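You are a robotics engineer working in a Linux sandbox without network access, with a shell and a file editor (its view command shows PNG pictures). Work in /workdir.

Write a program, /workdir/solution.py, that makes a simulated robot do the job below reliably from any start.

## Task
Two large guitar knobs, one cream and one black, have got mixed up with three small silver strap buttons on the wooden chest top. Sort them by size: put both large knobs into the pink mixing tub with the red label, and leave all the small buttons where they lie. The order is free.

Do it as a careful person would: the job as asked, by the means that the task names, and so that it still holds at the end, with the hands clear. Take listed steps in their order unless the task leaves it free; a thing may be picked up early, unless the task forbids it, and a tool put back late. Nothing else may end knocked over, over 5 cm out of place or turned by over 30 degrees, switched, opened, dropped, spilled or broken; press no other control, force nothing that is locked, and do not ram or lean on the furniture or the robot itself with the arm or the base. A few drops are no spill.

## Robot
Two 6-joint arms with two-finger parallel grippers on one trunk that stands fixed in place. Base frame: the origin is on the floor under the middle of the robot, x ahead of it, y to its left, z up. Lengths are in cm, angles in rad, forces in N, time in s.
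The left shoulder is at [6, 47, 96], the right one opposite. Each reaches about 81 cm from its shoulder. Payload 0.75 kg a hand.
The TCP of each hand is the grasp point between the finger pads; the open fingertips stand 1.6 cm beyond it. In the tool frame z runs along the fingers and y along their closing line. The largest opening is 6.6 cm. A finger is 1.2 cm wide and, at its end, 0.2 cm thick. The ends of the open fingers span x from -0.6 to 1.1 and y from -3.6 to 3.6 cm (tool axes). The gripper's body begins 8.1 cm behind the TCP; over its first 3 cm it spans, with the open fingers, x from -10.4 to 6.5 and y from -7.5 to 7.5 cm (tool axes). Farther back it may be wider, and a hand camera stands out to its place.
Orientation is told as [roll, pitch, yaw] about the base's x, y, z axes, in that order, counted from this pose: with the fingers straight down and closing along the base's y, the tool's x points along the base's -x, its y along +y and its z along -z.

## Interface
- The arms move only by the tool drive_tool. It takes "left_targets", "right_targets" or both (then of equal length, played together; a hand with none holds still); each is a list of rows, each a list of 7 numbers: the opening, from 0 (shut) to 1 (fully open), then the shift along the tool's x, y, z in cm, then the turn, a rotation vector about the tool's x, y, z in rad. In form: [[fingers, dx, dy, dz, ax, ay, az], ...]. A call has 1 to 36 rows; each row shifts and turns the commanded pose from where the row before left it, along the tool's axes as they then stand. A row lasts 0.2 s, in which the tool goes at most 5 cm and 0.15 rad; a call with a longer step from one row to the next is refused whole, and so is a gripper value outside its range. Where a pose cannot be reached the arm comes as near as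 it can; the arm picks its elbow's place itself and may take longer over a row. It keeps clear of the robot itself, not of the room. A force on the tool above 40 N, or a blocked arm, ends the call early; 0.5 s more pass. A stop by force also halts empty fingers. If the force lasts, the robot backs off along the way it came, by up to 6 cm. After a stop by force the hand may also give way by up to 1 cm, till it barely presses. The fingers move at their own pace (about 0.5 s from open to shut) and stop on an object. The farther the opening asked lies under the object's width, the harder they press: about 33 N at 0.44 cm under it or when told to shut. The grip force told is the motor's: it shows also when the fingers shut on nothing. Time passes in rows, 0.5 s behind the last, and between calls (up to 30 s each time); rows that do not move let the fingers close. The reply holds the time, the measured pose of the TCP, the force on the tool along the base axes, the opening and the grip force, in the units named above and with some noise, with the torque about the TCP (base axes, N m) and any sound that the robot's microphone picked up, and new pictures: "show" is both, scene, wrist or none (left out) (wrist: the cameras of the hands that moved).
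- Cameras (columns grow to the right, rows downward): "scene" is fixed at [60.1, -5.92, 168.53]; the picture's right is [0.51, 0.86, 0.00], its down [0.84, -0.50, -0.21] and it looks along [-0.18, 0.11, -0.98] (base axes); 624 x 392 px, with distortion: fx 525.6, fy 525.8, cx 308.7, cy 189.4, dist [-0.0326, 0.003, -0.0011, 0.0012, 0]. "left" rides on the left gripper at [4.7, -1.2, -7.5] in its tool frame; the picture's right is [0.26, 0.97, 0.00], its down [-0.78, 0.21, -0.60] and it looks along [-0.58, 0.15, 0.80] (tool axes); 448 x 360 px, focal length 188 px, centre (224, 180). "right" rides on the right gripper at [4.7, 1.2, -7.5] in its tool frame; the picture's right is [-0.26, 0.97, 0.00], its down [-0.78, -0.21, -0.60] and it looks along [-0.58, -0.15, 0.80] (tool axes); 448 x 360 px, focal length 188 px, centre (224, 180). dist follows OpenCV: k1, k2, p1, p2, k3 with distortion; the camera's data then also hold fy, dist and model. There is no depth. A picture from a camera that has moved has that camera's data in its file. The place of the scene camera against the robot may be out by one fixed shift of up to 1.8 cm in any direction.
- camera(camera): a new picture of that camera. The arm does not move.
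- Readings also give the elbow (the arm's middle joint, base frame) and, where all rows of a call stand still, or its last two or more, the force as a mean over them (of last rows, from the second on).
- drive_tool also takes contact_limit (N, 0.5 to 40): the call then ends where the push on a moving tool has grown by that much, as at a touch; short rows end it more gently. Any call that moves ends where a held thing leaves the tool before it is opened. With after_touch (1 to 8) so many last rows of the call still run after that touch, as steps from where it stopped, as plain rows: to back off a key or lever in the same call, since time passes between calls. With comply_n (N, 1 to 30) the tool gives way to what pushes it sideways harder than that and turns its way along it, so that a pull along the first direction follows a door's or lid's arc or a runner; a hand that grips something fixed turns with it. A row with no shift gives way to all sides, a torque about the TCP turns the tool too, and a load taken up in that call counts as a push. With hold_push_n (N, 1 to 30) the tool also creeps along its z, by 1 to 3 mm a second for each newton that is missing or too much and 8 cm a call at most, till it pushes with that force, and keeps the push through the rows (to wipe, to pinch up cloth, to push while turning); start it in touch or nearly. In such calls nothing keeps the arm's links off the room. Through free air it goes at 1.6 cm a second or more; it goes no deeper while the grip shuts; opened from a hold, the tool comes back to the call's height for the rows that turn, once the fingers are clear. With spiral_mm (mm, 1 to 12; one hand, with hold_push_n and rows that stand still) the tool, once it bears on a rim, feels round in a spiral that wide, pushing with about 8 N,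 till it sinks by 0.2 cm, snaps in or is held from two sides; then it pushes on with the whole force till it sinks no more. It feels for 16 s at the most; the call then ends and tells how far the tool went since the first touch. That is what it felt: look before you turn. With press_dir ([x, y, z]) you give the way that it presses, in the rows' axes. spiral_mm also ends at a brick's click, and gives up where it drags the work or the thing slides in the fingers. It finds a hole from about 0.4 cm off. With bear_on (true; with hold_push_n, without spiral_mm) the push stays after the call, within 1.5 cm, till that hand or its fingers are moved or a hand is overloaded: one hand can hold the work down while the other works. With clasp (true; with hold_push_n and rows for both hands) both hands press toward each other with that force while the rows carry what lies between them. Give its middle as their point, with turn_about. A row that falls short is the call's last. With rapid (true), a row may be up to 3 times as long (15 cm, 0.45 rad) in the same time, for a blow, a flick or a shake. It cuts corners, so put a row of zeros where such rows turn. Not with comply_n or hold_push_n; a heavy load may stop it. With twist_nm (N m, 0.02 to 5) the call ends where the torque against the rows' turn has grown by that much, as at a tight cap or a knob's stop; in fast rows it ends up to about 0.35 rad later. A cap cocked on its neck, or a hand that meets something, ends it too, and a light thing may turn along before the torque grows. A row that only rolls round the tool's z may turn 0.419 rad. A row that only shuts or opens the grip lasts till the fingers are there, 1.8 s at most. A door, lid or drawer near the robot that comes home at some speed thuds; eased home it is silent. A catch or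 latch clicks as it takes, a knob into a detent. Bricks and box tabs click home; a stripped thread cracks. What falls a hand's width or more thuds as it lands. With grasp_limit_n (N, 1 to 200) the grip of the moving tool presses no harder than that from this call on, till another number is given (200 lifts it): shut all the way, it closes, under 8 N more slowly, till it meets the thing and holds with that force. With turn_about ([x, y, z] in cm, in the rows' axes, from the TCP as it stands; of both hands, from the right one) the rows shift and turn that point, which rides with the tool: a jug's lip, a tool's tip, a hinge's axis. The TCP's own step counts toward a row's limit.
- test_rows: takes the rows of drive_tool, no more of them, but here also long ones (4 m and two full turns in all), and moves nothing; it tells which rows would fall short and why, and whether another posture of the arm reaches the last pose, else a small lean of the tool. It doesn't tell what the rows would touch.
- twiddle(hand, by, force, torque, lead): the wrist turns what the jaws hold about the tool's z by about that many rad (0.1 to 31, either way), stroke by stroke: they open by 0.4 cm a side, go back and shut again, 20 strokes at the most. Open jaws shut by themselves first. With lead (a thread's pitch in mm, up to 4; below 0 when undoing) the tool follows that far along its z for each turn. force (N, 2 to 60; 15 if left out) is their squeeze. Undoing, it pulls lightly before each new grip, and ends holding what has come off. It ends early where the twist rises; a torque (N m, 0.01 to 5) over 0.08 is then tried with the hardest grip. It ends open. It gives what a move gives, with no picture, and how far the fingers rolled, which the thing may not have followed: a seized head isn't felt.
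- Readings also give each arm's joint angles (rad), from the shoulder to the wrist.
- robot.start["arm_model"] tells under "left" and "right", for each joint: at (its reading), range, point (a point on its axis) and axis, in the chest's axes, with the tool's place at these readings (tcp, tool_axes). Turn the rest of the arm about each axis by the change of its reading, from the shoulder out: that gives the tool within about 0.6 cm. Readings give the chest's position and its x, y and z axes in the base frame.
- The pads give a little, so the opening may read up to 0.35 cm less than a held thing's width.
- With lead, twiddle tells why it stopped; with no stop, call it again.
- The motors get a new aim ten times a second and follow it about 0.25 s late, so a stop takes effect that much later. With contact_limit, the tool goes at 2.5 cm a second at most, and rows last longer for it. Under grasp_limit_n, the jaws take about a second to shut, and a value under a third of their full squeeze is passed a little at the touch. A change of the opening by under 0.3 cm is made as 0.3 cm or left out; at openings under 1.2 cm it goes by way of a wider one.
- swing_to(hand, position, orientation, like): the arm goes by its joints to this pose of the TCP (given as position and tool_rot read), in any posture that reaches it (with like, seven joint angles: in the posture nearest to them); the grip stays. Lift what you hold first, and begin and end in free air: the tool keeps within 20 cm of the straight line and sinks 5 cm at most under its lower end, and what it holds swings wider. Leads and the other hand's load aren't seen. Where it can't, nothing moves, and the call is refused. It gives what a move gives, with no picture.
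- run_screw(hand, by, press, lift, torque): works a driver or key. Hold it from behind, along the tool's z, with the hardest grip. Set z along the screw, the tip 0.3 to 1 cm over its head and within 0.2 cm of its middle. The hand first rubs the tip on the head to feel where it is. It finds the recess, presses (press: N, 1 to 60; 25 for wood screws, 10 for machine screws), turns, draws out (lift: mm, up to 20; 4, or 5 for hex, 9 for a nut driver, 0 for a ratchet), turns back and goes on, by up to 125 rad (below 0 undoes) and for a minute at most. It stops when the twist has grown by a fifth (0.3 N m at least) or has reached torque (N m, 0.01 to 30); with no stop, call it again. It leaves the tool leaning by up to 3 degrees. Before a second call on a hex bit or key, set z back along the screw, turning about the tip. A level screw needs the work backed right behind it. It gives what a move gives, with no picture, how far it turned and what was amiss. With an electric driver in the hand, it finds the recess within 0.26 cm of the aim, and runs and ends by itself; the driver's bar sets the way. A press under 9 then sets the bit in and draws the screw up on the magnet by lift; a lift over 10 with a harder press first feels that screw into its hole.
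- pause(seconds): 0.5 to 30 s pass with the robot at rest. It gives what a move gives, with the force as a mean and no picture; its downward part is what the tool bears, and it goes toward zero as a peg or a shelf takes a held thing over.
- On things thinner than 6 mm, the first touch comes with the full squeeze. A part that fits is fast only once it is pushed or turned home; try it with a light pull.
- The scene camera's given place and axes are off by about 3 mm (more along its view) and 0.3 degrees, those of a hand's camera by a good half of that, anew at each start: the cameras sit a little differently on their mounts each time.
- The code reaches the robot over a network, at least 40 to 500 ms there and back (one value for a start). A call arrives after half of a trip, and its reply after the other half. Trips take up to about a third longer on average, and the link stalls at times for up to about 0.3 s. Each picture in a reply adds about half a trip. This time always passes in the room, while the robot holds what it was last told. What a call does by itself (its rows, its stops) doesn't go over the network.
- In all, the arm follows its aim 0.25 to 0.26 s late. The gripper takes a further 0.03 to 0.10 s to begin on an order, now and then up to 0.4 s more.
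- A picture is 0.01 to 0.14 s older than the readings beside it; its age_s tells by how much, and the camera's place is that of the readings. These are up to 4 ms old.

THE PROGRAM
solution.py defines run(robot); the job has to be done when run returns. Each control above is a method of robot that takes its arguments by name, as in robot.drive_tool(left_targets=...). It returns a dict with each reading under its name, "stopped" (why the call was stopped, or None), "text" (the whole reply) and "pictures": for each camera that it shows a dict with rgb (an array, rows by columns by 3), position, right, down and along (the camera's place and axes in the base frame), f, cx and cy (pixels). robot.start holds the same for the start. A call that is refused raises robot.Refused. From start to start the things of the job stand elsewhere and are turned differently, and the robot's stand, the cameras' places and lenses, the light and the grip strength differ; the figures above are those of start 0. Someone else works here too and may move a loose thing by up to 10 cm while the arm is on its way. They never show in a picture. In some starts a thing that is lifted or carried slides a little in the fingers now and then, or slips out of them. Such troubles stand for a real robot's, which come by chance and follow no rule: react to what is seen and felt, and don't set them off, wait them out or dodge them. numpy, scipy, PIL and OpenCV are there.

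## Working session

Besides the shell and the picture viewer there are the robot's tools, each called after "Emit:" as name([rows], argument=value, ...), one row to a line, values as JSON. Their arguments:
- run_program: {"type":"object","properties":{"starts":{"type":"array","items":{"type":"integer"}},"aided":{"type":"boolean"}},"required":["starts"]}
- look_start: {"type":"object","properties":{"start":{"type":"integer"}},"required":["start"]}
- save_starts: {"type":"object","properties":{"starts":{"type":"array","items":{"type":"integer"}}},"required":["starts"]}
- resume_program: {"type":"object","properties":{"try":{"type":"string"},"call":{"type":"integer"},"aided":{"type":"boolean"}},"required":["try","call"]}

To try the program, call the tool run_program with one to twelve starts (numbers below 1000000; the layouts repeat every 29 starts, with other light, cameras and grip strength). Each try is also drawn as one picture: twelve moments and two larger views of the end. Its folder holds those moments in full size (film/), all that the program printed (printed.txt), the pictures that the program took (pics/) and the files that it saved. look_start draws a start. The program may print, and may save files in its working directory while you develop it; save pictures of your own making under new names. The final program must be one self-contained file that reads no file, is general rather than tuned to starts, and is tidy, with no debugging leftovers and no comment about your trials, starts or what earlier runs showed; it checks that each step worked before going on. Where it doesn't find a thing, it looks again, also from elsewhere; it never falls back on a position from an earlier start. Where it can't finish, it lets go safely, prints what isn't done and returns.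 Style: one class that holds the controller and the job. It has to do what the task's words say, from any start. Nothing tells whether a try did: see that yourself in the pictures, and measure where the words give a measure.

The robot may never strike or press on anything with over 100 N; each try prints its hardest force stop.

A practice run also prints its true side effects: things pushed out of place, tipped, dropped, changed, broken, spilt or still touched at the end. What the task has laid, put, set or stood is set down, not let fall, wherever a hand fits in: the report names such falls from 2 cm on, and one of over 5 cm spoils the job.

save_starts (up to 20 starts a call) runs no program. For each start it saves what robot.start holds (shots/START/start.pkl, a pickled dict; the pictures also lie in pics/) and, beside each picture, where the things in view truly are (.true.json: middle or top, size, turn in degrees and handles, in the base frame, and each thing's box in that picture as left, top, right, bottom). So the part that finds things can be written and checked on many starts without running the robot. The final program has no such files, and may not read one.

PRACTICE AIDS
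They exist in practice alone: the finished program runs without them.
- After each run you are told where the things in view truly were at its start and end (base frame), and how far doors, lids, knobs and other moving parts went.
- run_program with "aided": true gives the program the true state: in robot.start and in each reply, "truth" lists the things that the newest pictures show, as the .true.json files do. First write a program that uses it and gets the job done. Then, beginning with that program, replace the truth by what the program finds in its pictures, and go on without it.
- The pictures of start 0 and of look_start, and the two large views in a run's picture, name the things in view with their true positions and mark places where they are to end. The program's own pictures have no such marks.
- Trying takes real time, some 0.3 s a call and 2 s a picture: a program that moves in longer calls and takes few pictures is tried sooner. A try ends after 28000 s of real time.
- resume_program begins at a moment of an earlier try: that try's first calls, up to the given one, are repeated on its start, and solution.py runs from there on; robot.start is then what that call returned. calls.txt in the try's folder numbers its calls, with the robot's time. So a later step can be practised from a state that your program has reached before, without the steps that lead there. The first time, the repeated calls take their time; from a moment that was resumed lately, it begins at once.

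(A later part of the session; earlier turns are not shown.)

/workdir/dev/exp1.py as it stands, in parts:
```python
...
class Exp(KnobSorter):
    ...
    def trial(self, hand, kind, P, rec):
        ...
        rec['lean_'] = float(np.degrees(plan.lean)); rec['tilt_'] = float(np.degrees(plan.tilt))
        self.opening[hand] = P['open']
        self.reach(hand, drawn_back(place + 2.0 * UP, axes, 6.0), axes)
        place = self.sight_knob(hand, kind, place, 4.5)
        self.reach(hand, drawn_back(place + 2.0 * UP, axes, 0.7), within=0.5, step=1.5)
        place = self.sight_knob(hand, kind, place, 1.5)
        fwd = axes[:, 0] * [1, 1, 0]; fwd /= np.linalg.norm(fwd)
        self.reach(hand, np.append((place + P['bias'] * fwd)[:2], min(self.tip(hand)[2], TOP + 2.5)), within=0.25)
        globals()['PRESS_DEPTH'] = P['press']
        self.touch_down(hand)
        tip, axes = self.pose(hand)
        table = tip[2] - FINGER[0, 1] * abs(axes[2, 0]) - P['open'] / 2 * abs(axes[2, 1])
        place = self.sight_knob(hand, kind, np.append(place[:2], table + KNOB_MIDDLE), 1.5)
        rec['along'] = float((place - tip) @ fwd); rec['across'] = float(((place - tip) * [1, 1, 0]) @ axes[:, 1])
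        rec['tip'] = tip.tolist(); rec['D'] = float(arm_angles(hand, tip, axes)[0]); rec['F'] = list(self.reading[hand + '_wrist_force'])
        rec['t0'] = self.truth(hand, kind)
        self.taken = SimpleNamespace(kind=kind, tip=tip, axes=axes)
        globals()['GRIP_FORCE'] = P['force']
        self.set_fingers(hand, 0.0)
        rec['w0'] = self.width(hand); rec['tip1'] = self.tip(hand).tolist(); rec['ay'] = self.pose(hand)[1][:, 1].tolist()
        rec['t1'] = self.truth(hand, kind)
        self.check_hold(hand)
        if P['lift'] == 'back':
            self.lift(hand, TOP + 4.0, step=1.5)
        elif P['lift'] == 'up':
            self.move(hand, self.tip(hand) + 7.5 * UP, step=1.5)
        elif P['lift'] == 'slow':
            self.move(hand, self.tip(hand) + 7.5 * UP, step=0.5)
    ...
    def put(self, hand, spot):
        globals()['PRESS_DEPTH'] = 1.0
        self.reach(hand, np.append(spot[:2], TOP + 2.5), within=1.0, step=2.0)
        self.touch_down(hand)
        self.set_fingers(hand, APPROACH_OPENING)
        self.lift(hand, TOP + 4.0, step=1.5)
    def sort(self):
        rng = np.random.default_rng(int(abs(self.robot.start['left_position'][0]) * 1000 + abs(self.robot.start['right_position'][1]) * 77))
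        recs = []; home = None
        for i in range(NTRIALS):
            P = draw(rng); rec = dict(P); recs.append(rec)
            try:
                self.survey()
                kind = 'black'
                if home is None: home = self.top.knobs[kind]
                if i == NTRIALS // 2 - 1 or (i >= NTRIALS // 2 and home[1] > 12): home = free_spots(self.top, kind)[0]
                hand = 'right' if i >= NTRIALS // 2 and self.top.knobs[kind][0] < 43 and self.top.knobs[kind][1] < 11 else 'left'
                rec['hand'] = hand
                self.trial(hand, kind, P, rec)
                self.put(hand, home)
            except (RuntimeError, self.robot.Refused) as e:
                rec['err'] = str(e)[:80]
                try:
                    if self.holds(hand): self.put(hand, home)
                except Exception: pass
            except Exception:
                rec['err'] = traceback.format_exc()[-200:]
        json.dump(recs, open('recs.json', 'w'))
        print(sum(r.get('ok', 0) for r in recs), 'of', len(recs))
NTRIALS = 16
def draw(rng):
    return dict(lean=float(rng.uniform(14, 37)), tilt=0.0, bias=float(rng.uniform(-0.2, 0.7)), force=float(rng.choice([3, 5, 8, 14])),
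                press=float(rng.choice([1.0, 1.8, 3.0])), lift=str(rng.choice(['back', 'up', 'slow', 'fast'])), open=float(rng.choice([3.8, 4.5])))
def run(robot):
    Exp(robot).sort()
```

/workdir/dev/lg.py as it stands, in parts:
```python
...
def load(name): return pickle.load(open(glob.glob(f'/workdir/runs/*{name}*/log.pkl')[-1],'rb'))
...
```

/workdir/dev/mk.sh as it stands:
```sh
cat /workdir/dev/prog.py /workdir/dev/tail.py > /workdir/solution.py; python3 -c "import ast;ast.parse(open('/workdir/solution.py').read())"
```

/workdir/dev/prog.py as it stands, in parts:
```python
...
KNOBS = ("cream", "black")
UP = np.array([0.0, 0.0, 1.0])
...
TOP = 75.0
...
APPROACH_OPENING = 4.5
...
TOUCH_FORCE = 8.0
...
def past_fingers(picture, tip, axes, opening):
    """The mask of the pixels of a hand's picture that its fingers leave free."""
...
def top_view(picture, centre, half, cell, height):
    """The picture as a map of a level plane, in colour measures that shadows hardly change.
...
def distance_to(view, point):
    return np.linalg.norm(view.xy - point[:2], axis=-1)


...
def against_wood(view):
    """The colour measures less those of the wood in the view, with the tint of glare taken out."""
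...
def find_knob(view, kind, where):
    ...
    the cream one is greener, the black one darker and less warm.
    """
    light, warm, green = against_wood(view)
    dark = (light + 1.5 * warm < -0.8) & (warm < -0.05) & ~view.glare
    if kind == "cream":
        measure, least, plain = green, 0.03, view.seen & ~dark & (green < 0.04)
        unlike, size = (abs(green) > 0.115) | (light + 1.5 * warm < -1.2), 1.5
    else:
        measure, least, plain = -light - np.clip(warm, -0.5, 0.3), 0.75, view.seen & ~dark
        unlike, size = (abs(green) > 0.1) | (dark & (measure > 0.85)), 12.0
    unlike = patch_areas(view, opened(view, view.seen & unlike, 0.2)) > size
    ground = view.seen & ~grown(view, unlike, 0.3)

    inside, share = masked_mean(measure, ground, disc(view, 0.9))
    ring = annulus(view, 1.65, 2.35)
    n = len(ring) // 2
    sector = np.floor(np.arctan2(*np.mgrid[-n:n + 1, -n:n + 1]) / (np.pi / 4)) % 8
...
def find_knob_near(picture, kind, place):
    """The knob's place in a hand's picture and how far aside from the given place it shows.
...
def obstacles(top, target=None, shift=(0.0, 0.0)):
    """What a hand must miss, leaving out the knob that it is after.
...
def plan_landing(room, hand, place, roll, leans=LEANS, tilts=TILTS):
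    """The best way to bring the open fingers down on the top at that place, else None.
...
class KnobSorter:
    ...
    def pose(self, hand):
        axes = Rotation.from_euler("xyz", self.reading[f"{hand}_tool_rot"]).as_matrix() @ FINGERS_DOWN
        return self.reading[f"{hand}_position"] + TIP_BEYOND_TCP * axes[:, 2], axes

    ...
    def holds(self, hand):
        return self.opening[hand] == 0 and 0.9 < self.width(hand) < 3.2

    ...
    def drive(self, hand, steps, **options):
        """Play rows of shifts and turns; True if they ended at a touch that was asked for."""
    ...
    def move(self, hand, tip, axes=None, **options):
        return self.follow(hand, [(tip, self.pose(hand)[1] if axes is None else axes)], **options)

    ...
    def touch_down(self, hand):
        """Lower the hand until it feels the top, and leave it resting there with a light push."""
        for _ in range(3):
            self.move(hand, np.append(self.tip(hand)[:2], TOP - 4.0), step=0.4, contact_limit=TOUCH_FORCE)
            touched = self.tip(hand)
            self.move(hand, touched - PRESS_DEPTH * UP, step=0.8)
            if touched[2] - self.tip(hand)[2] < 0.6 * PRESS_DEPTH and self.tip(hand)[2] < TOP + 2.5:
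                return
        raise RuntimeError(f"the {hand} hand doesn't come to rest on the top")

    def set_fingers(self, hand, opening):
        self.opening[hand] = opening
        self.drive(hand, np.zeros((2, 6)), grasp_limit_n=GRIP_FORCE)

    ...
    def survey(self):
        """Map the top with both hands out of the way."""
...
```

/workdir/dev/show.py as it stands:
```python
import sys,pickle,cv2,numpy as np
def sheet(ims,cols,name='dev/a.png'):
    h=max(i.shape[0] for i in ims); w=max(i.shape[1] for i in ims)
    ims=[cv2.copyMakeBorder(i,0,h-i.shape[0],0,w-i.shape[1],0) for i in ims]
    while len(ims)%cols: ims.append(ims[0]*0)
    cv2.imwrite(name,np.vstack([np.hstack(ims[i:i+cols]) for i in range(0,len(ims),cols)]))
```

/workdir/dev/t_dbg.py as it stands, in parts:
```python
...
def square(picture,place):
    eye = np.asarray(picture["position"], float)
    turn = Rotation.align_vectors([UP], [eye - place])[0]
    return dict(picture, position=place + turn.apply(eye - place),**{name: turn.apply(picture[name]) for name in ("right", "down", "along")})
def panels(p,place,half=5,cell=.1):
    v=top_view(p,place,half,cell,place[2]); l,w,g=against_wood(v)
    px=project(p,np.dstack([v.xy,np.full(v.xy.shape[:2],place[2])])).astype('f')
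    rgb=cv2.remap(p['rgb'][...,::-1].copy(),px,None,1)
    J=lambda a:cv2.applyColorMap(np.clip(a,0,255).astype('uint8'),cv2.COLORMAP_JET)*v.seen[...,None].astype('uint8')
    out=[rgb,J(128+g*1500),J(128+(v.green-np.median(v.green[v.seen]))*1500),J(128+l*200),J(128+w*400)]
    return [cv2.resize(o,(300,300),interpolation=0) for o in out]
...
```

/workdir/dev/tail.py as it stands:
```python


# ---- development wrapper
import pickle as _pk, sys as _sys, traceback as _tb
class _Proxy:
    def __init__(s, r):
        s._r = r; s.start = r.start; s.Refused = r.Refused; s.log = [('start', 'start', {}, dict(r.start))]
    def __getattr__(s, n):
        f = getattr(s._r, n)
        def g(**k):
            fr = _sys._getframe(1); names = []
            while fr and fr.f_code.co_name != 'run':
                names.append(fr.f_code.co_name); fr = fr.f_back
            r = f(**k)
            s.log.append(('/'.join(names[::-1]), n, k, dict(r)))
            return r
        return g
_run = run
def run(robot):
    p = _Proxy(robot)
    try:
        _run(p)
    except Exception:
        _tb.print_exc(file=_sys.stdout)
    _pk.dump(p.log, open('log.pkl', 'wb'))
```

View /workdir/dev/a.png

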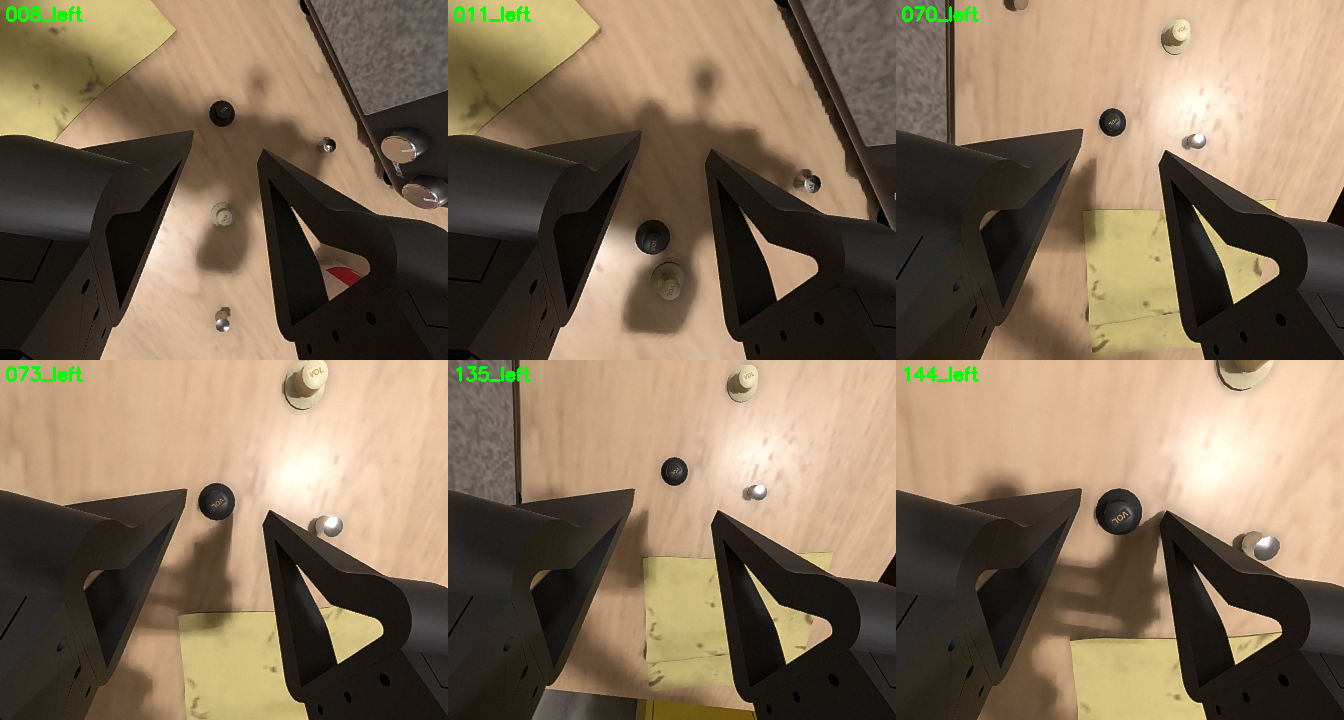

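```bash
cd /workdir; cat dev/t_dbg.py; python3 - <<'EOF'
import json
recs=json.load(open('/workdir/runs/009_start26/recs.json'))
calls=[l.split() for l in open('/workdir/runs/009_start26/calls.txt')]
import glob,os
pics=sorted(os.path.basename(f)[:-4] for f in glob.glob('/workdir/runs/009_start26/pics/*.png'))[3:]
i=-1;out={}
for p in pics:
    if 'scene' in p: i+=1; out[i]=[]
    else: out[i].append(p)
for i,r in enumerate(recs): print(i,out.get(i),r['open'],r['press'],r.get('err','')[:40])
EOF
```

```text
import sys;sys.path.insert(0,'/workdir/dev')
from lg import *
from show import sheet
def square(picture,place):
    eye = np.asarray(picture["position"], float)
    turn = Rotation.align_vectors([UP], [eye - place])[0]
    return dict(picture, position=place + turn.apply(eye - place),**{name: turn.apply(picture[name]) for name in ("right", "down", "along")})
def panels(p,place,half=5,cell=.1):
    v=top_view(p,place,half,cell,place[2]); l,w,g=against_wood(v)
    px=project(p,np.dstack([v.xy,np.full(v.xy.shape[:2],place[2])])).astype('f')
    rgb=cv2.remap(p['rgb'][...,::-1].copy(),px,None,1)
    J=lambda a:cv2.applyColorMap(np.clip(a,0,255).astype('uint8'),cv2.COLORMAP_JET)*v.seen[...,None].astype('uint8')
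    out=[rgb,J(128+g*1500),J(128+(v.green-np.median(v.green[v.seen]))*1500),J(128+l*200),J(128+w*400)]
    return [cv2.resize(o,(300,300),interpolation=0) for o in out]
if __name__=='__main__':
    L=load('007_start0'); ims=[]
    for i in (101,105,113):
        r=L[i][3]; h=L[i][2]['camera']; p=dict(r['pictures'][h]); tip,ax=pose(L[i-1][3],h); p['free']=past_fingers(p,tip,ax,4.5)
        place=np.array([53.7,3.8,75.45]); ims+=panels(square(p,place),place)
    ims+=panels(pickle.load(open('shots/8/start.pkl','rb'))['pictures']['scene'],np.array([66.6,-38.8,75.45]),5,.2)
    sheet(ims,5)
0 ['008_left', '011_left'] 3.8 1.8 the left hand doesn't see the black knob
1 ['019_left', '022_left'] 3.8 3.0 stopped in row 4 (left hand): the force 
2 ['035_left', '038_left', '044_left', '045_left', '048_left', '050_left', '055_left'] 3.8 1.0 
3 ['070_left', '073_left'] 4.5 3.0 stopped in row 4 (left hand): the force 
4 ['085_left', '089_left', '095_left'] 3.8 1.8 the left hand doesn't see the black knob
5 ['102_left', '106_left'] 3.8 3.0 stopped in row 4 (left hand): the force 
6 ['116_left', '119_left', '125_left', '126_left', '129_left'] 4.5 1.8 the knob isn't in the left hand
7 ['135_left', '138_left', '144_left'] 4.5 1.0 the left hand doesn't see the black knob
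8 ['151_left', '154_left', '160_left'] 4.5 1.8 the left hand doesn't see the black knob
9 ['167_left', '170_left'] 3.8 3.0 stopped in row 4 (left hand): the force 
10 ['181_left', '184_left', '190_left'] 4.5 1.8 the left hand doesn't see the black knob
11 ['197_left', '200_left'] 4.5 3.0 stopped in row 4 (left hand): the force 
12 ['211_left', '214_left', '220_left', '221_left', '223_left'] 3.8 1.8 the knob isn't in the left hand
13 ['229_left', '232_left', '237_left'] 4.5 1.8 the left hand doesn't see the black knob
14 ['245_left', '248_left'] 3.8 3.0 stopped in row 4 (left hand): the force 
15 ['259_left', '262_left', '267_left', '268_left', '271_left'] 3.8 1.8 the knob isn't in the left hand
```

```bash
cd /workdir; cat > dev/t_file.py <<'EOF'
import sys;sys.path.insert(0,'/workdir/dev')
from t_dbg import *
import json
def loadpic(path,w):
    d=json.load(open(path+'.json')); p={k:np.array(v) if isinstance(v,list) else v for k,v in d.items()}
    p['rgb']=cv2.imread(path+'.png')[...,::-1].copy()
    s=1 if 'left' in path.split('/')[-1] else -1
    C=np.array([[.26*s,.97,0],[-.78,.21*s,-.6],[-.58,.15*s,.8]]).T
    W=np.c_[p['right'],p['down'],p['along']]
    ax=Rotation.from_matrix(W@np.linalg.inv(C)).as_matrix()
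    tip=p['position']+ax@np.array([-4.7,1.2*s,7.5+1.6])
    p['free']=past_fingers(p,tip,ax,w); return p,tip,ax
if __name__=='__main__':
    ims=[]
    for n,w in (('095',3.8),('144',4.5),('160',4.5),('190',4.5)):
        p,tip,ax=loadpic(f'runs/009_start26/pics/{n}_left',w)
        place=np.array([*tip[:2],75.45]); print(n,tip.round(2),find_knob_near(p,'black',place))
        ims+=panels(square(p,place),place)
    sheet(ims,5)
EOF
python3 dev/t_file.py
```

```text
095 [53.29 19.95 75.2 ] (None, inf)
144 [53.14 19.83 75.2 ] (None, inf)
160 [53.32 19.88 75.22] (None, inf)
190 [53.36 19.79 75.18] (None, inf)
```

View /workdir/dev/a.png

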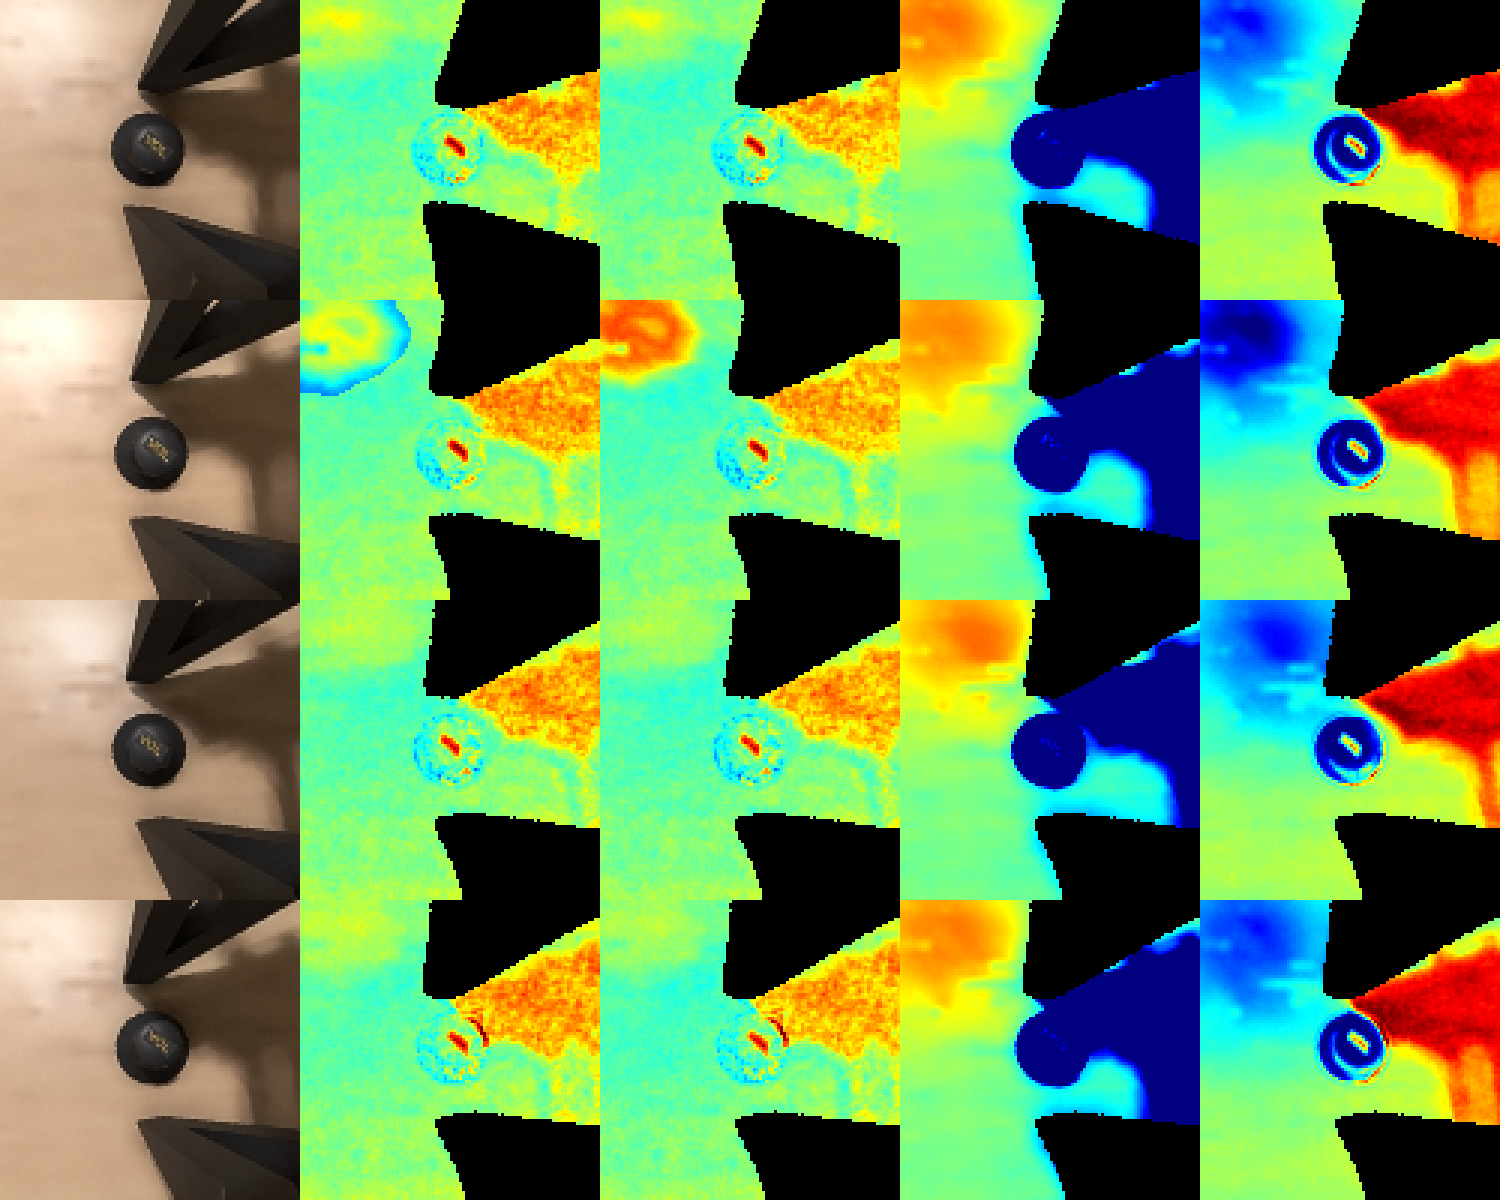

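```bash
cd /workdir; cat > dev/t_tmp.py <<'EOF'
from t_file import *
for n,w in (('095',3.8),('144',4.5),('160',4.5),('190',4.5)):
    p,tip,ax=loadpic(f'runs/009_start26/pics/{n}_left',w)
    place=np.array([*tip[:2],75.45]); v=top_view(square(p,place),place,7.5,.1,place[2]); l,wm,g=against_wood(v)
    k=(distance_to(v,place)<0.9); sh=v.seen&(wm>0.15)&(l<-0.7)
    print(n,'knob',[round(float(a[k].mean()),2) for a in (l,wm,g)],'shadow',[round(float(a[sh].mean()),2) for a in (l,wm,g)], 'abs wood',[round(float(np.median((a-b))),2) for a,b in ((v.light,l),(v.warm,wm),(v.green,g))])
EOF
python3 dev/t_tmp.py; cat dev/t_near.py; ls runs/*/log.pkl
```

```text
095 knob [-1.29, -0.19, 0.0] shadow [-1.04, 0.25, 0.02] abs wood [5.2, 0.34, -0.01]
144 knob [-1.18, -0.25, 0.0] shadow [-1.02, 0.22, 0.03] abs wood [5.25, 0.38, -0.01]
160 knob [-1.3, -0.21, 0.0] shadow [-1.06, 0.25, 0.03] abs wood [5.16, 0.35, -0.01]
190 knob [-1.3, -0.19, 0.0] shadow [-1.03, 0.24, 0.02] abs wood [5.2, 0.35, -0.01]
import sys;sys.path.insert(0,'/workdir/dev')
from lg import *
for name in sys.argv[1:]:
    L=load(name)
    for i,(who,n,k,r) in enumerate(L):
        if n=='camera' and 'sight_knob' in who:
            h=k['camera']; p=dict(r['pictures'][h]); tip,ax=pose(L[i-1][3],h); p['free']=past_fingers(p,tip,ax,L[i-1][3][h+'_gripper_width'])
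            T={t['name'].split()[0]:np.array(t['centre']) for t in r['truth'] if t['name'] in('cream volume knob','black volume knob')}
            s=f'{i} z{tip[2]:.1f}'
            for kind in T:
                if apart(T[kind],tip)>8: continue
                DEBUG.clear(); f,a=find_knob_near(p,kind,np.append(T[kind][:2],75.45))
                s+=f' {kind} '+('NONE' if f is None else f'{(f-T[kind])[:2].round(2)} {np.round(DEBUG[-1][1:],3)}')
            print(s)
runs/003_start0/log.pkl
runs/004_start0/log.pkl
runs/005_start0/log.pkl
runs/006_start20/log.pkl
runs/006_start6/log.pkl
runs/007_start0/log.pkl
runs/008_start0/log.pkl
```

```bash
cd /workdir; python3 - <<'EOF'
s=open('dev/prog.py').read()
s=s.replace("measure, least, plain = -light - np.clip(warm, -0.5, 0.3), 0.75, view.seen & ~dark",
"measure, least, plain = np.clip(-light - 2.5 * np.maximum(warm, -0.25), -0.2, None), 0.75, view.seen & ~dark\n        measure = np.minimum(measure, np.maximum(-1.6 * light, 0.0))")
open('dev/prog.py','w').write(s)
EOF
python3 dev/t_file.py; python3 dev/t_scene.py dev/prog.py | tail -12 | cut -c1-170; python3 dev/t_near.py 007_start0 008_start0 | grep -c NONE;  python3 dev/t_near.py 008_start0 | head -12
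```

```text
095 [53.29 19.95 75.2 ] (array([53.17902254, 19.8833606 , 75.45      ]), np.float64(0.12865040372948242))
144 [53.14 19.83 75.2 ] (array([53.17520516, 19.88128694, 75.45      ]), np.float64(0.06628530275778159))
160 [53.32 19.88 75.22] (array([53.24075048, 19.84204731, 75.45      ]), np.float64(0.0832178569365225))
190 [53.36 19.79 75.18] (array([53.18965921, 19.87674495, 75.45      ]), np.float64(0.18912686719106087))
16 0.43  cream [-0.9 -0.8] black [-1.  -0.8] tub [ 0.3  -0.03] FALSE black [25.6 41.7 75.4] [6.68  0.756]
26 0.43  cream [-0.8 -0.5] black [-0.9 -0.5] tub [0.12 0.05] FALSE black [ 64.3 -11.7  75.4] [6.    0.789]
28 0.40  cream [1.  0.9] black [0.9 0.9] tub [-0.12 -0.06] FALSE cream [31.2 41.3 75.4] [4.88 0.03]
37 0.46  cream [ 0.  -1.3] black [ 0.  -1.2] tub [ 0.14 -0.2 ] FALSE cream [27.6  1.2 75.4] [5.6   0.032]
39 0.46  cream [1.1 0.7] black [1.1 0.9] tub [-0.01 -0.4 ] FALSE black [67.9 -5.2 75.4] [4.84  0.861]
40 [[4.32  0.04  3.96  1.385]
 [5.1   0.054 4.52  1.528]
 [5.56  0.066 4.88  1.72 ]]
11
16 z91.1
20 z82.3 black [-0.28  0.22] [4.38  1.458]
23 z78.3 cream NONE black [-0.23 -0.  ] [4.09  1.361]
28 z75.0 cream NONE black [-0.48 -0.19] [4.21 1.17]
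48 z91.1
52 z82.3 black [-0.29  0.26] [4.26  1.546]
55 z78.3 cream NONE black [-0.23 -0.  ] [4.07  1.641]
60 z75.6 cream NONE black [-0.46 -0.12] [4.2  1.39]
67 z90.9
71 z82.6 black [-0.11  0.15] [4.56 1.49]
74 z78.1 cream NONE black [-0.2  -0.08] [4.34  1.585]
79 z75.1 cream NONE black [-0.35 -0.2 ] [4.49  1.209]
```

```bash
cd /workdir; python3 - <<'EOF'
s=open('dev/exp1.py').read()
s=s.replace("""        globals()['PRESS_DEPTH'] = P['press']
        self.touch_down(hand)
""","""        down = (self.pose(hand)[1].T @ -UP).tolist()
        t0 = self.reading['t']
        if P['touch'] != 'only':
            self.move(hand, np.append(self.tip(hand)[:2], TOP - 4.0), step=0.4, contact_limit=TOUCH_FORCE)
        rec['z0'] = float(self.tip(hand)[2]); rec['Fz0'] = self.reading[hand + '_wrist_force'][2]
        if P['touch'] == 'press':
            self.move(hand, self.tip(hand) - 0.9 * UP, step=0.8)
        else:
            self.drive(hand, np.zeros((5, 6)), hold_push_n=P['push'], press_dir=down)
            rec['text'] = [l for l in self.reading['text'].split('\\n') if not l.startswith(('left_','right_','chest','t:'))]
        rec['dt'] = self.reading['t'] - t0
""")
s=s.replace("""        self.set_fingers(hand, 0.0)
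        rec['w0']""","""        if P['close'] == 'push':
            self.opening[hand] = 0.0
            self.drive(hand, np.zeros((8, 6)), hold_push_n=P['push'], press_dir=down, grasp_limit_n=P['force'])
        else:
            self.set_fingers(hand, 0.0)
        rec['F1'] = list(self.reading[hand + '_wrist_force'])
        rec['w0']""")
s=s.replace("""        self.touch_down(hand)
        self.set_fingers(hand, APPROACH_OPENING)""","""        self.move(hand, np.append(self.tip(hand)[:2], TOP - 4.0), step=0.4, contact_limit=TOUCH_FORCE)
        self.set_fingers(hand, APPROACH_OPENING)""")
a=s.index("    def sort(self):")
s=s[:a]+'''    def sort(self):
        rng = np.random.default_rng(int(abs(self.robot.start['left_position'][0]) * 1000 + abs(self.robot.start['right_position'][1]) * 77))
        recs = []; home = {}
        for i in range(NTRIALS):
            P = draw(rng); rec = dict(P); recs.append(rec)
            kind = KNOBS[i % 2]; hand = 'left'; rec['kind'] = kind
            try:
                self.survey()
                home.setdefault(kind, self.top.knobs[kind])
                if kind == 'cream' and i % 6 != 4 and plan_landing(obstacles(self.top, kind), 'right', self.top.knobs[kind], 0.0): hand = 'right'
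                rec['hand'] = hand
                self.trial(hand, kind, P, rec)
                self.put(hand, home[kind])
            except Exception as e:
                rec['err'] = repr(e)[13:100]
                try:
                    if self.holds(hand): self.put(hand, home[kind])
                    self.set_fingers(hand, 4.5)
                except Exception: pass
        json.dump(recs, open('recs.json', 'w'))
        print(sum(r.get('ok', 0) for r in recs), 'of', len(recs))
NTRIALS = 14
def draw(rng):
    return dict(lean=float(rng.uniform(16, 38)), tilt=0.0, bias=float(rng.uniform(0, 0.4)), force=float(rng.choice([8, 14, 20])),
                touch=str(rng.choice(['press', 'both', 'both', 'only'])), push=float(rng.choice([1, 3, 6])), close=str(rng.choice(['push', 'plain'])),
                lift=str(rng.choice(['back', 'up'])), open=4.5)
def run(robot):
    Exp(robot).sort()
'''
open('dev/exp2.py','w').write(s)
EOF
cat dev/prog.py dev/exp2.py dev/tail.py > solution.py; python3 -c "import ast;ast.parse(open('/workdir/solution.py').read())"; grep -n "press" dev/exp2.py | cut -c1-100
```

```text
31:        if P['touch'] == 'press':
34:            self.drive(hand, np.zeros((5, 6)), hold_push_n=P['push'], press_dir=down)
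47:            self.drive(hand, np.zeros((8, 6)), hold_push_n=P['push'], press_dir=down, grasp_limit
102:                touch=str(rng.choice(['press', 'both', 'both', 'only'])), push=float(rng.choice(
```

Emit:
run_program(starts=[2,5,12,16,23], aided=true)

```text
start 2: the program ran to its end; ended at 535 s after 325 calls; force stops 0; side effects: none; picture: runs/010_start2/film.png
truly, at the start (base frame, cm): cream volume knob middle [49.2, -0.2, 75.7], turned 127.0 degrees; stained mixing tub middle [54.2, -10.7, 80.8], turned 128.0 degrees; black volume knob middle [55.2, 8.2, 75.7], turned -115.0 degrees; chrome strap button middle [45.2, 17.7, 75.6], turned -130.0 degrees; chrome strap button middle [61.9, 5.0, 75.6], turned -77.0 degrees; chrome strap button middle [34.3, -0.9, 75.6], turned 67.0 degrees; yellow sanding sponge middle [37.0, -20.0, 76.3]; tack cloth middle [42.0, 32.1, 75.2], its own corners [[29.5, 40.4, 75.1], [33.8, 19.2, 75.1], [54.7, 24.1, 75.3], [50.3, 44.6, 75.1]], 95% lying open; red wiping rag middle [70.0, 23.5, 116.3], its own corners [[68.7, 33.5, 106.4], [69.0, 14.3, 106.6], [70.9, 14.4, 106.8], [70.5, 33.1, 107.1]], 8% lying open
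truly, at the end (base frame, cm): cream volume knob middle [46.5, -0.7, 75.7], turned -143.0 degrees; stained mixing tub middle [54.2, -10.7, 80.8], turned 128.0 degrees; black volume knob middle [55.1, 8.0, 75.7], turned 46.0 degrees; chrome strap button middle [45.2, 17.7, 75.6], turned -130.0 degrees; chrome strap button middle [61.9, 5.0, 75.6], turned -77.0 degrees; chrome strap button middle [34.3, -0.9, 75.6], turned 67.0 degrees; shop radio volume knob middle [65.1, 4.8, 80.6], turned to 0.0 degrees (shut 0.0, open 270.0); shop radio tuning knob middle [65.1, 0.1, 80.6], turned to 0.0 degrees (shut 0.0, open 270.0); shop radio middle [70.2, 10.0, 84.6], turned -90.0 degrees; top template chest drawer middle [44.4, 7.0, 64.7], slid to 0.0 (shut 0.0, open 39.3); tack cloth middle [42.0, 32.1, 75.2], its own corners [[29.5, 40.4, 75.1], [33.8, 19.2, 75.1], [54.7, 24.1, 75.3], [50.3, 44.6, 75.1]], 95% lying open; second template chest drawer middle [44.4, 7.0, 51.9], slid to 0.0 (shut 0.0, open 39.3); blue foam pad middle [68.0, -20.0, 76.5]; yellow sanding sponge middle [37.0, -20.0, 76.3]; third template chest drawer middle [44.4, 7.0, 39.2], slid to 0.0 (shut 0.0, open 39.3)
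truly, parts that move: shop radio tuning knob turns from 0 (shut) to 270 (open) degrees: 0 at the start, 0 to 0 on the way, 0 at the end; shop radio volume knob turns from 0 (shut) to 270 (open) degrees: 0 at the start, 0 to 0 on the way, 0 at the end; top template chest drawer slides from 0 (shut) to 393 (open) mm: 0 at the start, 0 to 0 on the way, 0 at the end; second template chest drawer slides from 0 (shut) to 393 (open) mm: 0 at the start, 0 to 0 on the way, 0 at the end; third template chest drawer slides from 0 (shut) to 393 (open) mm: 0 at the start, 0 to 0 on the way, 0 at the end
6 of 14

start 5: the program ran to its end; ended at 479 s after 313 calls; force stops 0; side effects: none; picture: runs/010_start5/film.png
truly, at the start (base frame, cm): cream volume knob middle [50.5, 3.3, 75.7], turned -167.0 degrees; stained mixing tub middle [53.5, -12.0, 80.8], turned 30.0 degrees; black volume knob middle [53.9, 17.6, 75.7], turned -97.0 degrees; chrome strap button middle [38.1, 6.7, 75.6], turned -1.0 degrees; chrome strap button middle [61.7, 2.7, 75.6], turned 81.0 degrees; chrome strap button middle [47.2, -1.5, 75.6], turned 134.0 degrees; yellow sanding sponge middle [37.0, -20.0, 76.3]; tack cloth middle [42.0, 32.1, 75.2], its own corners [[29.5, 40.4, 75.1], [33.8, 19.2, 75.1], [54.7, 24.1, 75.3], [50.3, 44.6, 75.1]], 95% lying open; shop radio tuning knob middle [65.1, 0.1, 80.6], turned to 0.0 degrees (shut 0.0, open 270.0); shop radio volume knob middle [65.1, 4.8, 80.6], turned to 0.0 degrees (shut 0.0, open 270.0); shop radio middle [70.2, 10.0, 84.6], turned -90.0 degrees; top template chest drawer middle [44.4, 7.0, 64.7], slid to 0.0 (shut 0.0, open 39.3)
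truly, at the end (base frame, cm): cream volume knob middle [48.8, -1.2, 75.7], turned 128.0 degrees; stained mixing tub middle [53.5, -12.1, 80.8], turned 31.0 degrees; black volume knob middle [54.0, 18.3, 75.7], turned -110.0 degrees; chrome strap button middle [38.1, 6.7, 75.6], turned -1.0 degrees; chrome strap button middle [61.7, 2.7, 75.6], turned 81.0 degrees; chrome strap button middle [46.7, -1.8, 75.6], turned 135.0 degrees; shop radio volume knob middle [65.1, 4.8, 80.6], turned to 0.0 degrees (shut 0.0, open 270.0); tack cloth middle [42.0, 32.1, 75.2], its own corners [[29.5, 40.4, 75.1], [33.8, 19.2, 75.1], [54.7, 24.1, 75.3], [50.3, 44.6, 75.1]], 95% lying open; shop radio middle [70.2, 10.0, 84.6], turned -90.0 degrees; top template chest drawer middle [44.4, 7.0, 64.7], slid to 0.0 (shut 0.0, open 39.3); shop radio tuning knob middle [65.1, 0.1, 80.6], turned to 0.0 degrees (shut 0.0, open 270.0); second template chest drawer middle [44.4, 7.0, 51.9], slid to 0.0 (shut 0.0, open 39.3); yellow sanding sponge middle [37.0, -20.0, 76.3]; blue foam pad middle [68.0, -20.0, 76.5]; third template chest drawer middle [44.4, 7.0, 39.2], slid to 0.0 (shut 0.0, open 39.3); red wiping rag middle [70.0, 23.5, 116.3], its own corners [[68.6, 33.5, 106.4], [69.0, 14.3, 106.6], [70.9, 14.4, 106.8], [70.5, 33.2, 107.1]], 8% lying open
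truly, parts that move: shop radio tuning knob turns from 0 (shut) to 270 (open) degrees: 0 at the start, 0 to 0 on the way, 0 at the end; shop radio volume knob turns from 0 (shut) to 270 (open) degrees: 0 at the start, 0 to 0 on the way, 0 at the end; top template chest drawer slides from 0 (shut) to 393 (open) mm: 0 at the start, 0 to 0 on the way, 0 at the end; second template chest drawer slides from 0 (shut) to 393 (open) mm: 0 at the start, 0 to 0 on the way, 0 at the end; third template chest drawer slides from 0 (shut) to 393 (open) mm: 0 at the start, 0 to 0 on the way, 0 at the end
7 of 14

start 12: the program ran to its end; ended at 305 s after 214 calls; force stops 0; side effects: none; picture: runs/010_start12/film.png
truly, at the start (base frame, cm): cream volume knob middle [53.0, 0.0, 75.7], turned -142.0 degrees; stained mixing tub middle [57.3, -9.8, 80.8], turned 113.0 degrees; black volume knob middle [55.3, 16.6, 75.7], turned -174.0 degrees; chrome strap button middle [47.1, 9.9, 75.6], turned 45.0 degrees; chrome strap button middle [68.5, 1.2, 75.6], turned -133.0 degrees; chrome strap button middle [41.4, 2.2, 75.6], turned 161.0 degrees; yellow sanding sponge middle [42.0, -20.0, 76.3]; tack cloth middle [47.0, 32.1, 75.2], its own corners [[34.5, 40.4, 75.1], [38.8, 19.2, 75.1], [59.7, 24.1, 75.3], [55.3, 44.6, 75.1]], 95% lying open
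truly, at the end (base frame, cm): cream volume knob middle [60.4, -4.6, 75.7], turned -170.0 degrees; stained mixing tub middle [57.3, -9.8, 80.8], turned 113.0 degrees; black volume knob middle [54.7, 16.2, 76.0], turned -102.0 degrees; chrome strap button middle [47.1, 9.9, 75.6], turned 45.0 degrees; chrome strap button middle [68.5, 1.2, 75.6], turned -133.0 degrees; chrome strap button middle [41.4, 2.2, 75.6], turned 161.0 degrees; tack cloth middle [47.0, 32.1, 75.2], its own corners [[34.5, 40.4, 75.1], [38.8, 19.2, 75.1], [59.7, 24.1, 75.3], [55.3, 44.6, 75.1]], 95% lying open; top template chest drawer middle [49.4, 7.0, 64.7], slid to 0.0 (shut 0.0, open 39.3); shop radio volume knob middle [70.1, 4.8, 80.6], turned to 0.0 degrees (shut 0.0, open 270.0); shop radio middle [75.2, 10.0, 84.6], turned -90.0 degrees; shop radio tuning knob middle [70.1, 0.1, 80.6], turned to 0.0 degrees (shut 0.0, open 270.0); second template chest drawer middle [49.4, 7.0, 51.9], slid to 0.0 (shut 0.0, open 39.3); yellow sanding sponge middle [42.0, -20.0, 76.3]; blue foam pad middle [73.0, -20.0, 76.5]; third template chest drawer middle [49.4, 7.0, 39.2], slid to 0.0 (shut 0.0, open 39.3)
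truly, parts that move: shop radio tuning knob turns from 0 (shut) to 270 (open) degrees: 0 at the start, 0 to 0 on the way, 0 at the end; top template chest drawer slides from 0 (shut) to 393 (open) mm: 0 at the start, 0 to 0 on the way, 0 at the end; shop radio volume knob turns from 0 (shut) to 270 (open) degrees: 0 at the start, 0 to 0 on the way, 0 at the end; second template chest drawer slides from 0 (shut) to 393 (open) mm: 0 at the start, 0 to 0 on the way, 0 at the end; third template chest drawer slides from 0 (shut) to 393 (open) mm: 0 at the start, 0 to 0 on the way, 0 at the end
4 of 14

start 16: the program ran to its end; ended at 639 s after 339 calls; force stops 0; side effects: none; picture: runs/010_start16/film.png
truly, at the start (base frame, cm): cream volume knob middle [52.4, 3.9, 75.7], turned 15.0 degrees; stained mixing tub middle [55.7, -5.9, 80.8], turned -121.0 degrees; black volume knob middle [45.4, 21.1, 75.7], turned -39.0 degrees; chrome strap button middle [41.1, 11.4, 75.6], turned 139.0 degrees; chrome strap button middle [60.5, 9.7, 75.6], turned -28.0 degrees; chrome strap button middle [33.7, 7.3, 75.6], turned 134.0 degrees; yellow sanding sponge middle [37.0, -15.0, 76.3]; tack cloth middle [42.0, 37.1, 75.2], its own corners [[29.5, 45.4, 75.1], [33.8, 24.2, 75.1], [54.7, 29.1, 75.3], [50.3, 49.6, 75.1]], 95% lying open; red wiping rag middle [70.0, 28.5, 116.3], its own corners [[68.7, 38.5, 106.4], [69.0, 19.3, 106.6], [70.9, 19.4, 106.8], [70.5, 38.1, 107.1]], 8% lying open; shop radio volume knob middle [65.1, 9.8, 80.6], turned to 0.0 degrees (shut 0.0, open 270.0); shop radio middle [70.2, 15.0, 84.6], turned -90.0 degrees; shop radio tuning knob middle [65.1, 5.1, 80.6], turned to 0.0 degrees (shut 0.0, open 270.0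)
truly, at the end (base frame, cm): cream volume knob middle [51.4, 2.7, 75.7], turned 28.0 degrees; stained mixing tub middle [55.7, -5.9, 80.8], turned -121.0 degrees; black volume knob middle [43.9, 20.1, 75.7], turned -34.0 degrees; chrome strap button middle [41.1, 11.4, 75.6], turned 139.0 degrees; chrome strap button middle [60.5, 9.7, 75.6], turned -28.0 degrees; chrome strap button middle [33.7, 7.3, 75.6], turned 134.0 degrees; top template chest drawer middle [44.4, 12.0, 64.7], slid to 0.0 (shut 0.0, open 39.3); tack cloth middle [42.0, 37.1, 75.2], its own corners [[29.5, 45.4, 75.1], [33.8, 24.2, 75.1], [54.7, 29.1, 75.3], [50.3, 49.6, 75.1]], 95% lying open; shop radio volume knob middle [65.1, 9.8, 80.6], turned to 0.0 degrees (shut 0.0, open 270.0); shop radio tuning knob middle [65.1, 5.1, 80.6], turned to 0.0 degrees (shut 0.0, open 270.0); shop radio middle [70.2, 15.0, 84.6], turned -90.0 degrees; yellow sanding sponge middle [37.0, -15.0, 76.3]; blue foam pad middle [68.0, -15.0, 76.5]; red wiping rag middle [70.0, 28.5, 116.3], its own corners [[68.7, 38.5, 106.4], [69.0, 19.3, 106.6], [70.9, 19.4, 106.8], [70.5, 38.1, 107.1]], 8% lying open
truly, parts that move: shop radio volume knob turns from 0 (shut) to 270 (open) degrees: 0 at the start, 0 to 0 on the way, 0 at the end; shop radio tuning knob turns from 0 (shut) to 270 (open) degrees: 0 at the start, 0 to 0 on the way, 0 at the end; top template chest drawer slides from 0 (shut) to 393 (open) mm: 0 at the start, 0 to 0 on the way, 0 at the end; second template chest drawer slides from 0 (shut) to 393 (open) mm: 0 at the start, 0 to 0 on the way, 0 at the end
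10 of 14

start 23: the program ran to its end; ended at 620 s after 338 calls; force stops 0; side effects: none; picture: runs/010_start23/film.png
truly, at the start (base frame, cm): cream volume knob middle [49.3, 0.0, 75.7], turned 143.0 degrees; stained mixing tub middle [51.6, -14.2, 80.8], turned 142.0 degrees; black volume knob middle [50.0, 10.6, 75.7], turned -87.0 degrees; chrome strap button middle [45.8, 12.3, 75.6], turned -128.0 degrees; chrome strap button middle [58.5, 0.9, 75.6], turned -64.0 degrees; chrome strap button middle [31.9, 2.7, 75.6], turned -33.0 degrees; yellow sanding sponge middle [37.0, -20.0, 76.3]; tack cloth middle [42.0, 32.1, 75.2], its own corners [[29.5, 40.4, 75.1], [33.8, 19.2, 75.1], [54.7, 24.1, 75.3], [50.3, 44.6, 75.1]], 95% lying open; red wiping rag middle [70.0, 23.5, 116.3], its own corners [[68.7, 33.5, 106.4], [69.0, 14.3, 106.6], [70.9, 14.4, 106.8], [70.5, 33.1, 107.1]], 8% lying open; shop radio volume knob middle [65.1, 4.8, 80.6], turned to 0.0 degrees (shut 0.0, open 270.0); shop radio tuning knob middle [65.1, 0.1, 80.6], turned to 0.0 degrees (shut 0.0, open 270.0); top template chest drawer middle [44.4, 7.0, 64.7], slid to 0.0 (shut 0.0, open 39.3); shop radio middle [70.2, 10.0, 84.6], turned -90.0 degrees
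truly, at the end (base frame, cm): cream volume knob middle [49.7, 1.6, 75.7], turned 151.0 degrees; stained mixing tub middle [51.6, -14.2, 80.8], turned 142.0 degrees; black volume knob middle [50.0, 11.6, 75.7], turned -100.0 degrees; chrome strap button middle [45.1, 12.2, 75.6], turned -121.0 degrees; chrome strap button middle [58.5, 0.9, 75.6], turned -64.0 degrees; chrome strap button middle [31.9, 2.7, 75.6], turned -33.0 degrees; shop radio volume knob middle [65.1, 4.8, 80.6], turned to 0.0 degrees (shut 0.0, open 270.0); top template chest drawer middle [44.4, 7.0, 64.7], slid to 0.0 (shut 0.0, open 39.3); shop radio tuning knob middle [65.1, 0.1, 80.6], turned to 0.0 degrees (shut 0.0, open 270.0); shop radio middle [70.2, 10.0, 84.6], turned -90.0 degrees; tack cloth middle [42.0, 32.1, 75.2], its own corners [[29.5, 40.4, 75.1], [33.8, 19.2, 75.1], [54.7, 24.1, 75.3], [50.3, 44.6, 75.1]], 95% lying open; second template chest drawer middle [44.4, 7.0, 51.9], slid to 0.0 (shut 0.0, open 39.3); yellow sanding sponge middle [37.0, -20.0, 76.3]; blue foam pad middle [68.0, -20.0, 76.5]; red wiping rag middle [70.0, 23.5, 116.3], its own corners [[68.7, 33.5, 106.4], [69.0, 14.3, 106.6], [70.9, 14.4, 106.8], [70.5, 33.1, 107.1]], 8% lying open
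truly, parts that move: shop radio volume knob turns from 0 (shut) to 270 (open) degrees: 0 at the start, 0 to 0 on the way, 0 at the end; shop radio tuning knob turns from 0 (shut) to 270 (open) degrees: 0 at the start, 0 to 0 on the way, 0 at the end; top template chest drawer slides from 0 (shut) to 393 (open) mm: 0 at the start, 0 to 0 on the way, 0 at the end; second template chest drawer slides from 0 (shut) to 393 (open) mm: 0 at the start, 0 to 0 on the way, 0 at the end; third template chest drawer slides from 0 (shut) to 393 (open) mm: 0 at the start, 0 to 0 on the way, 0 at the end
10 of 14
```

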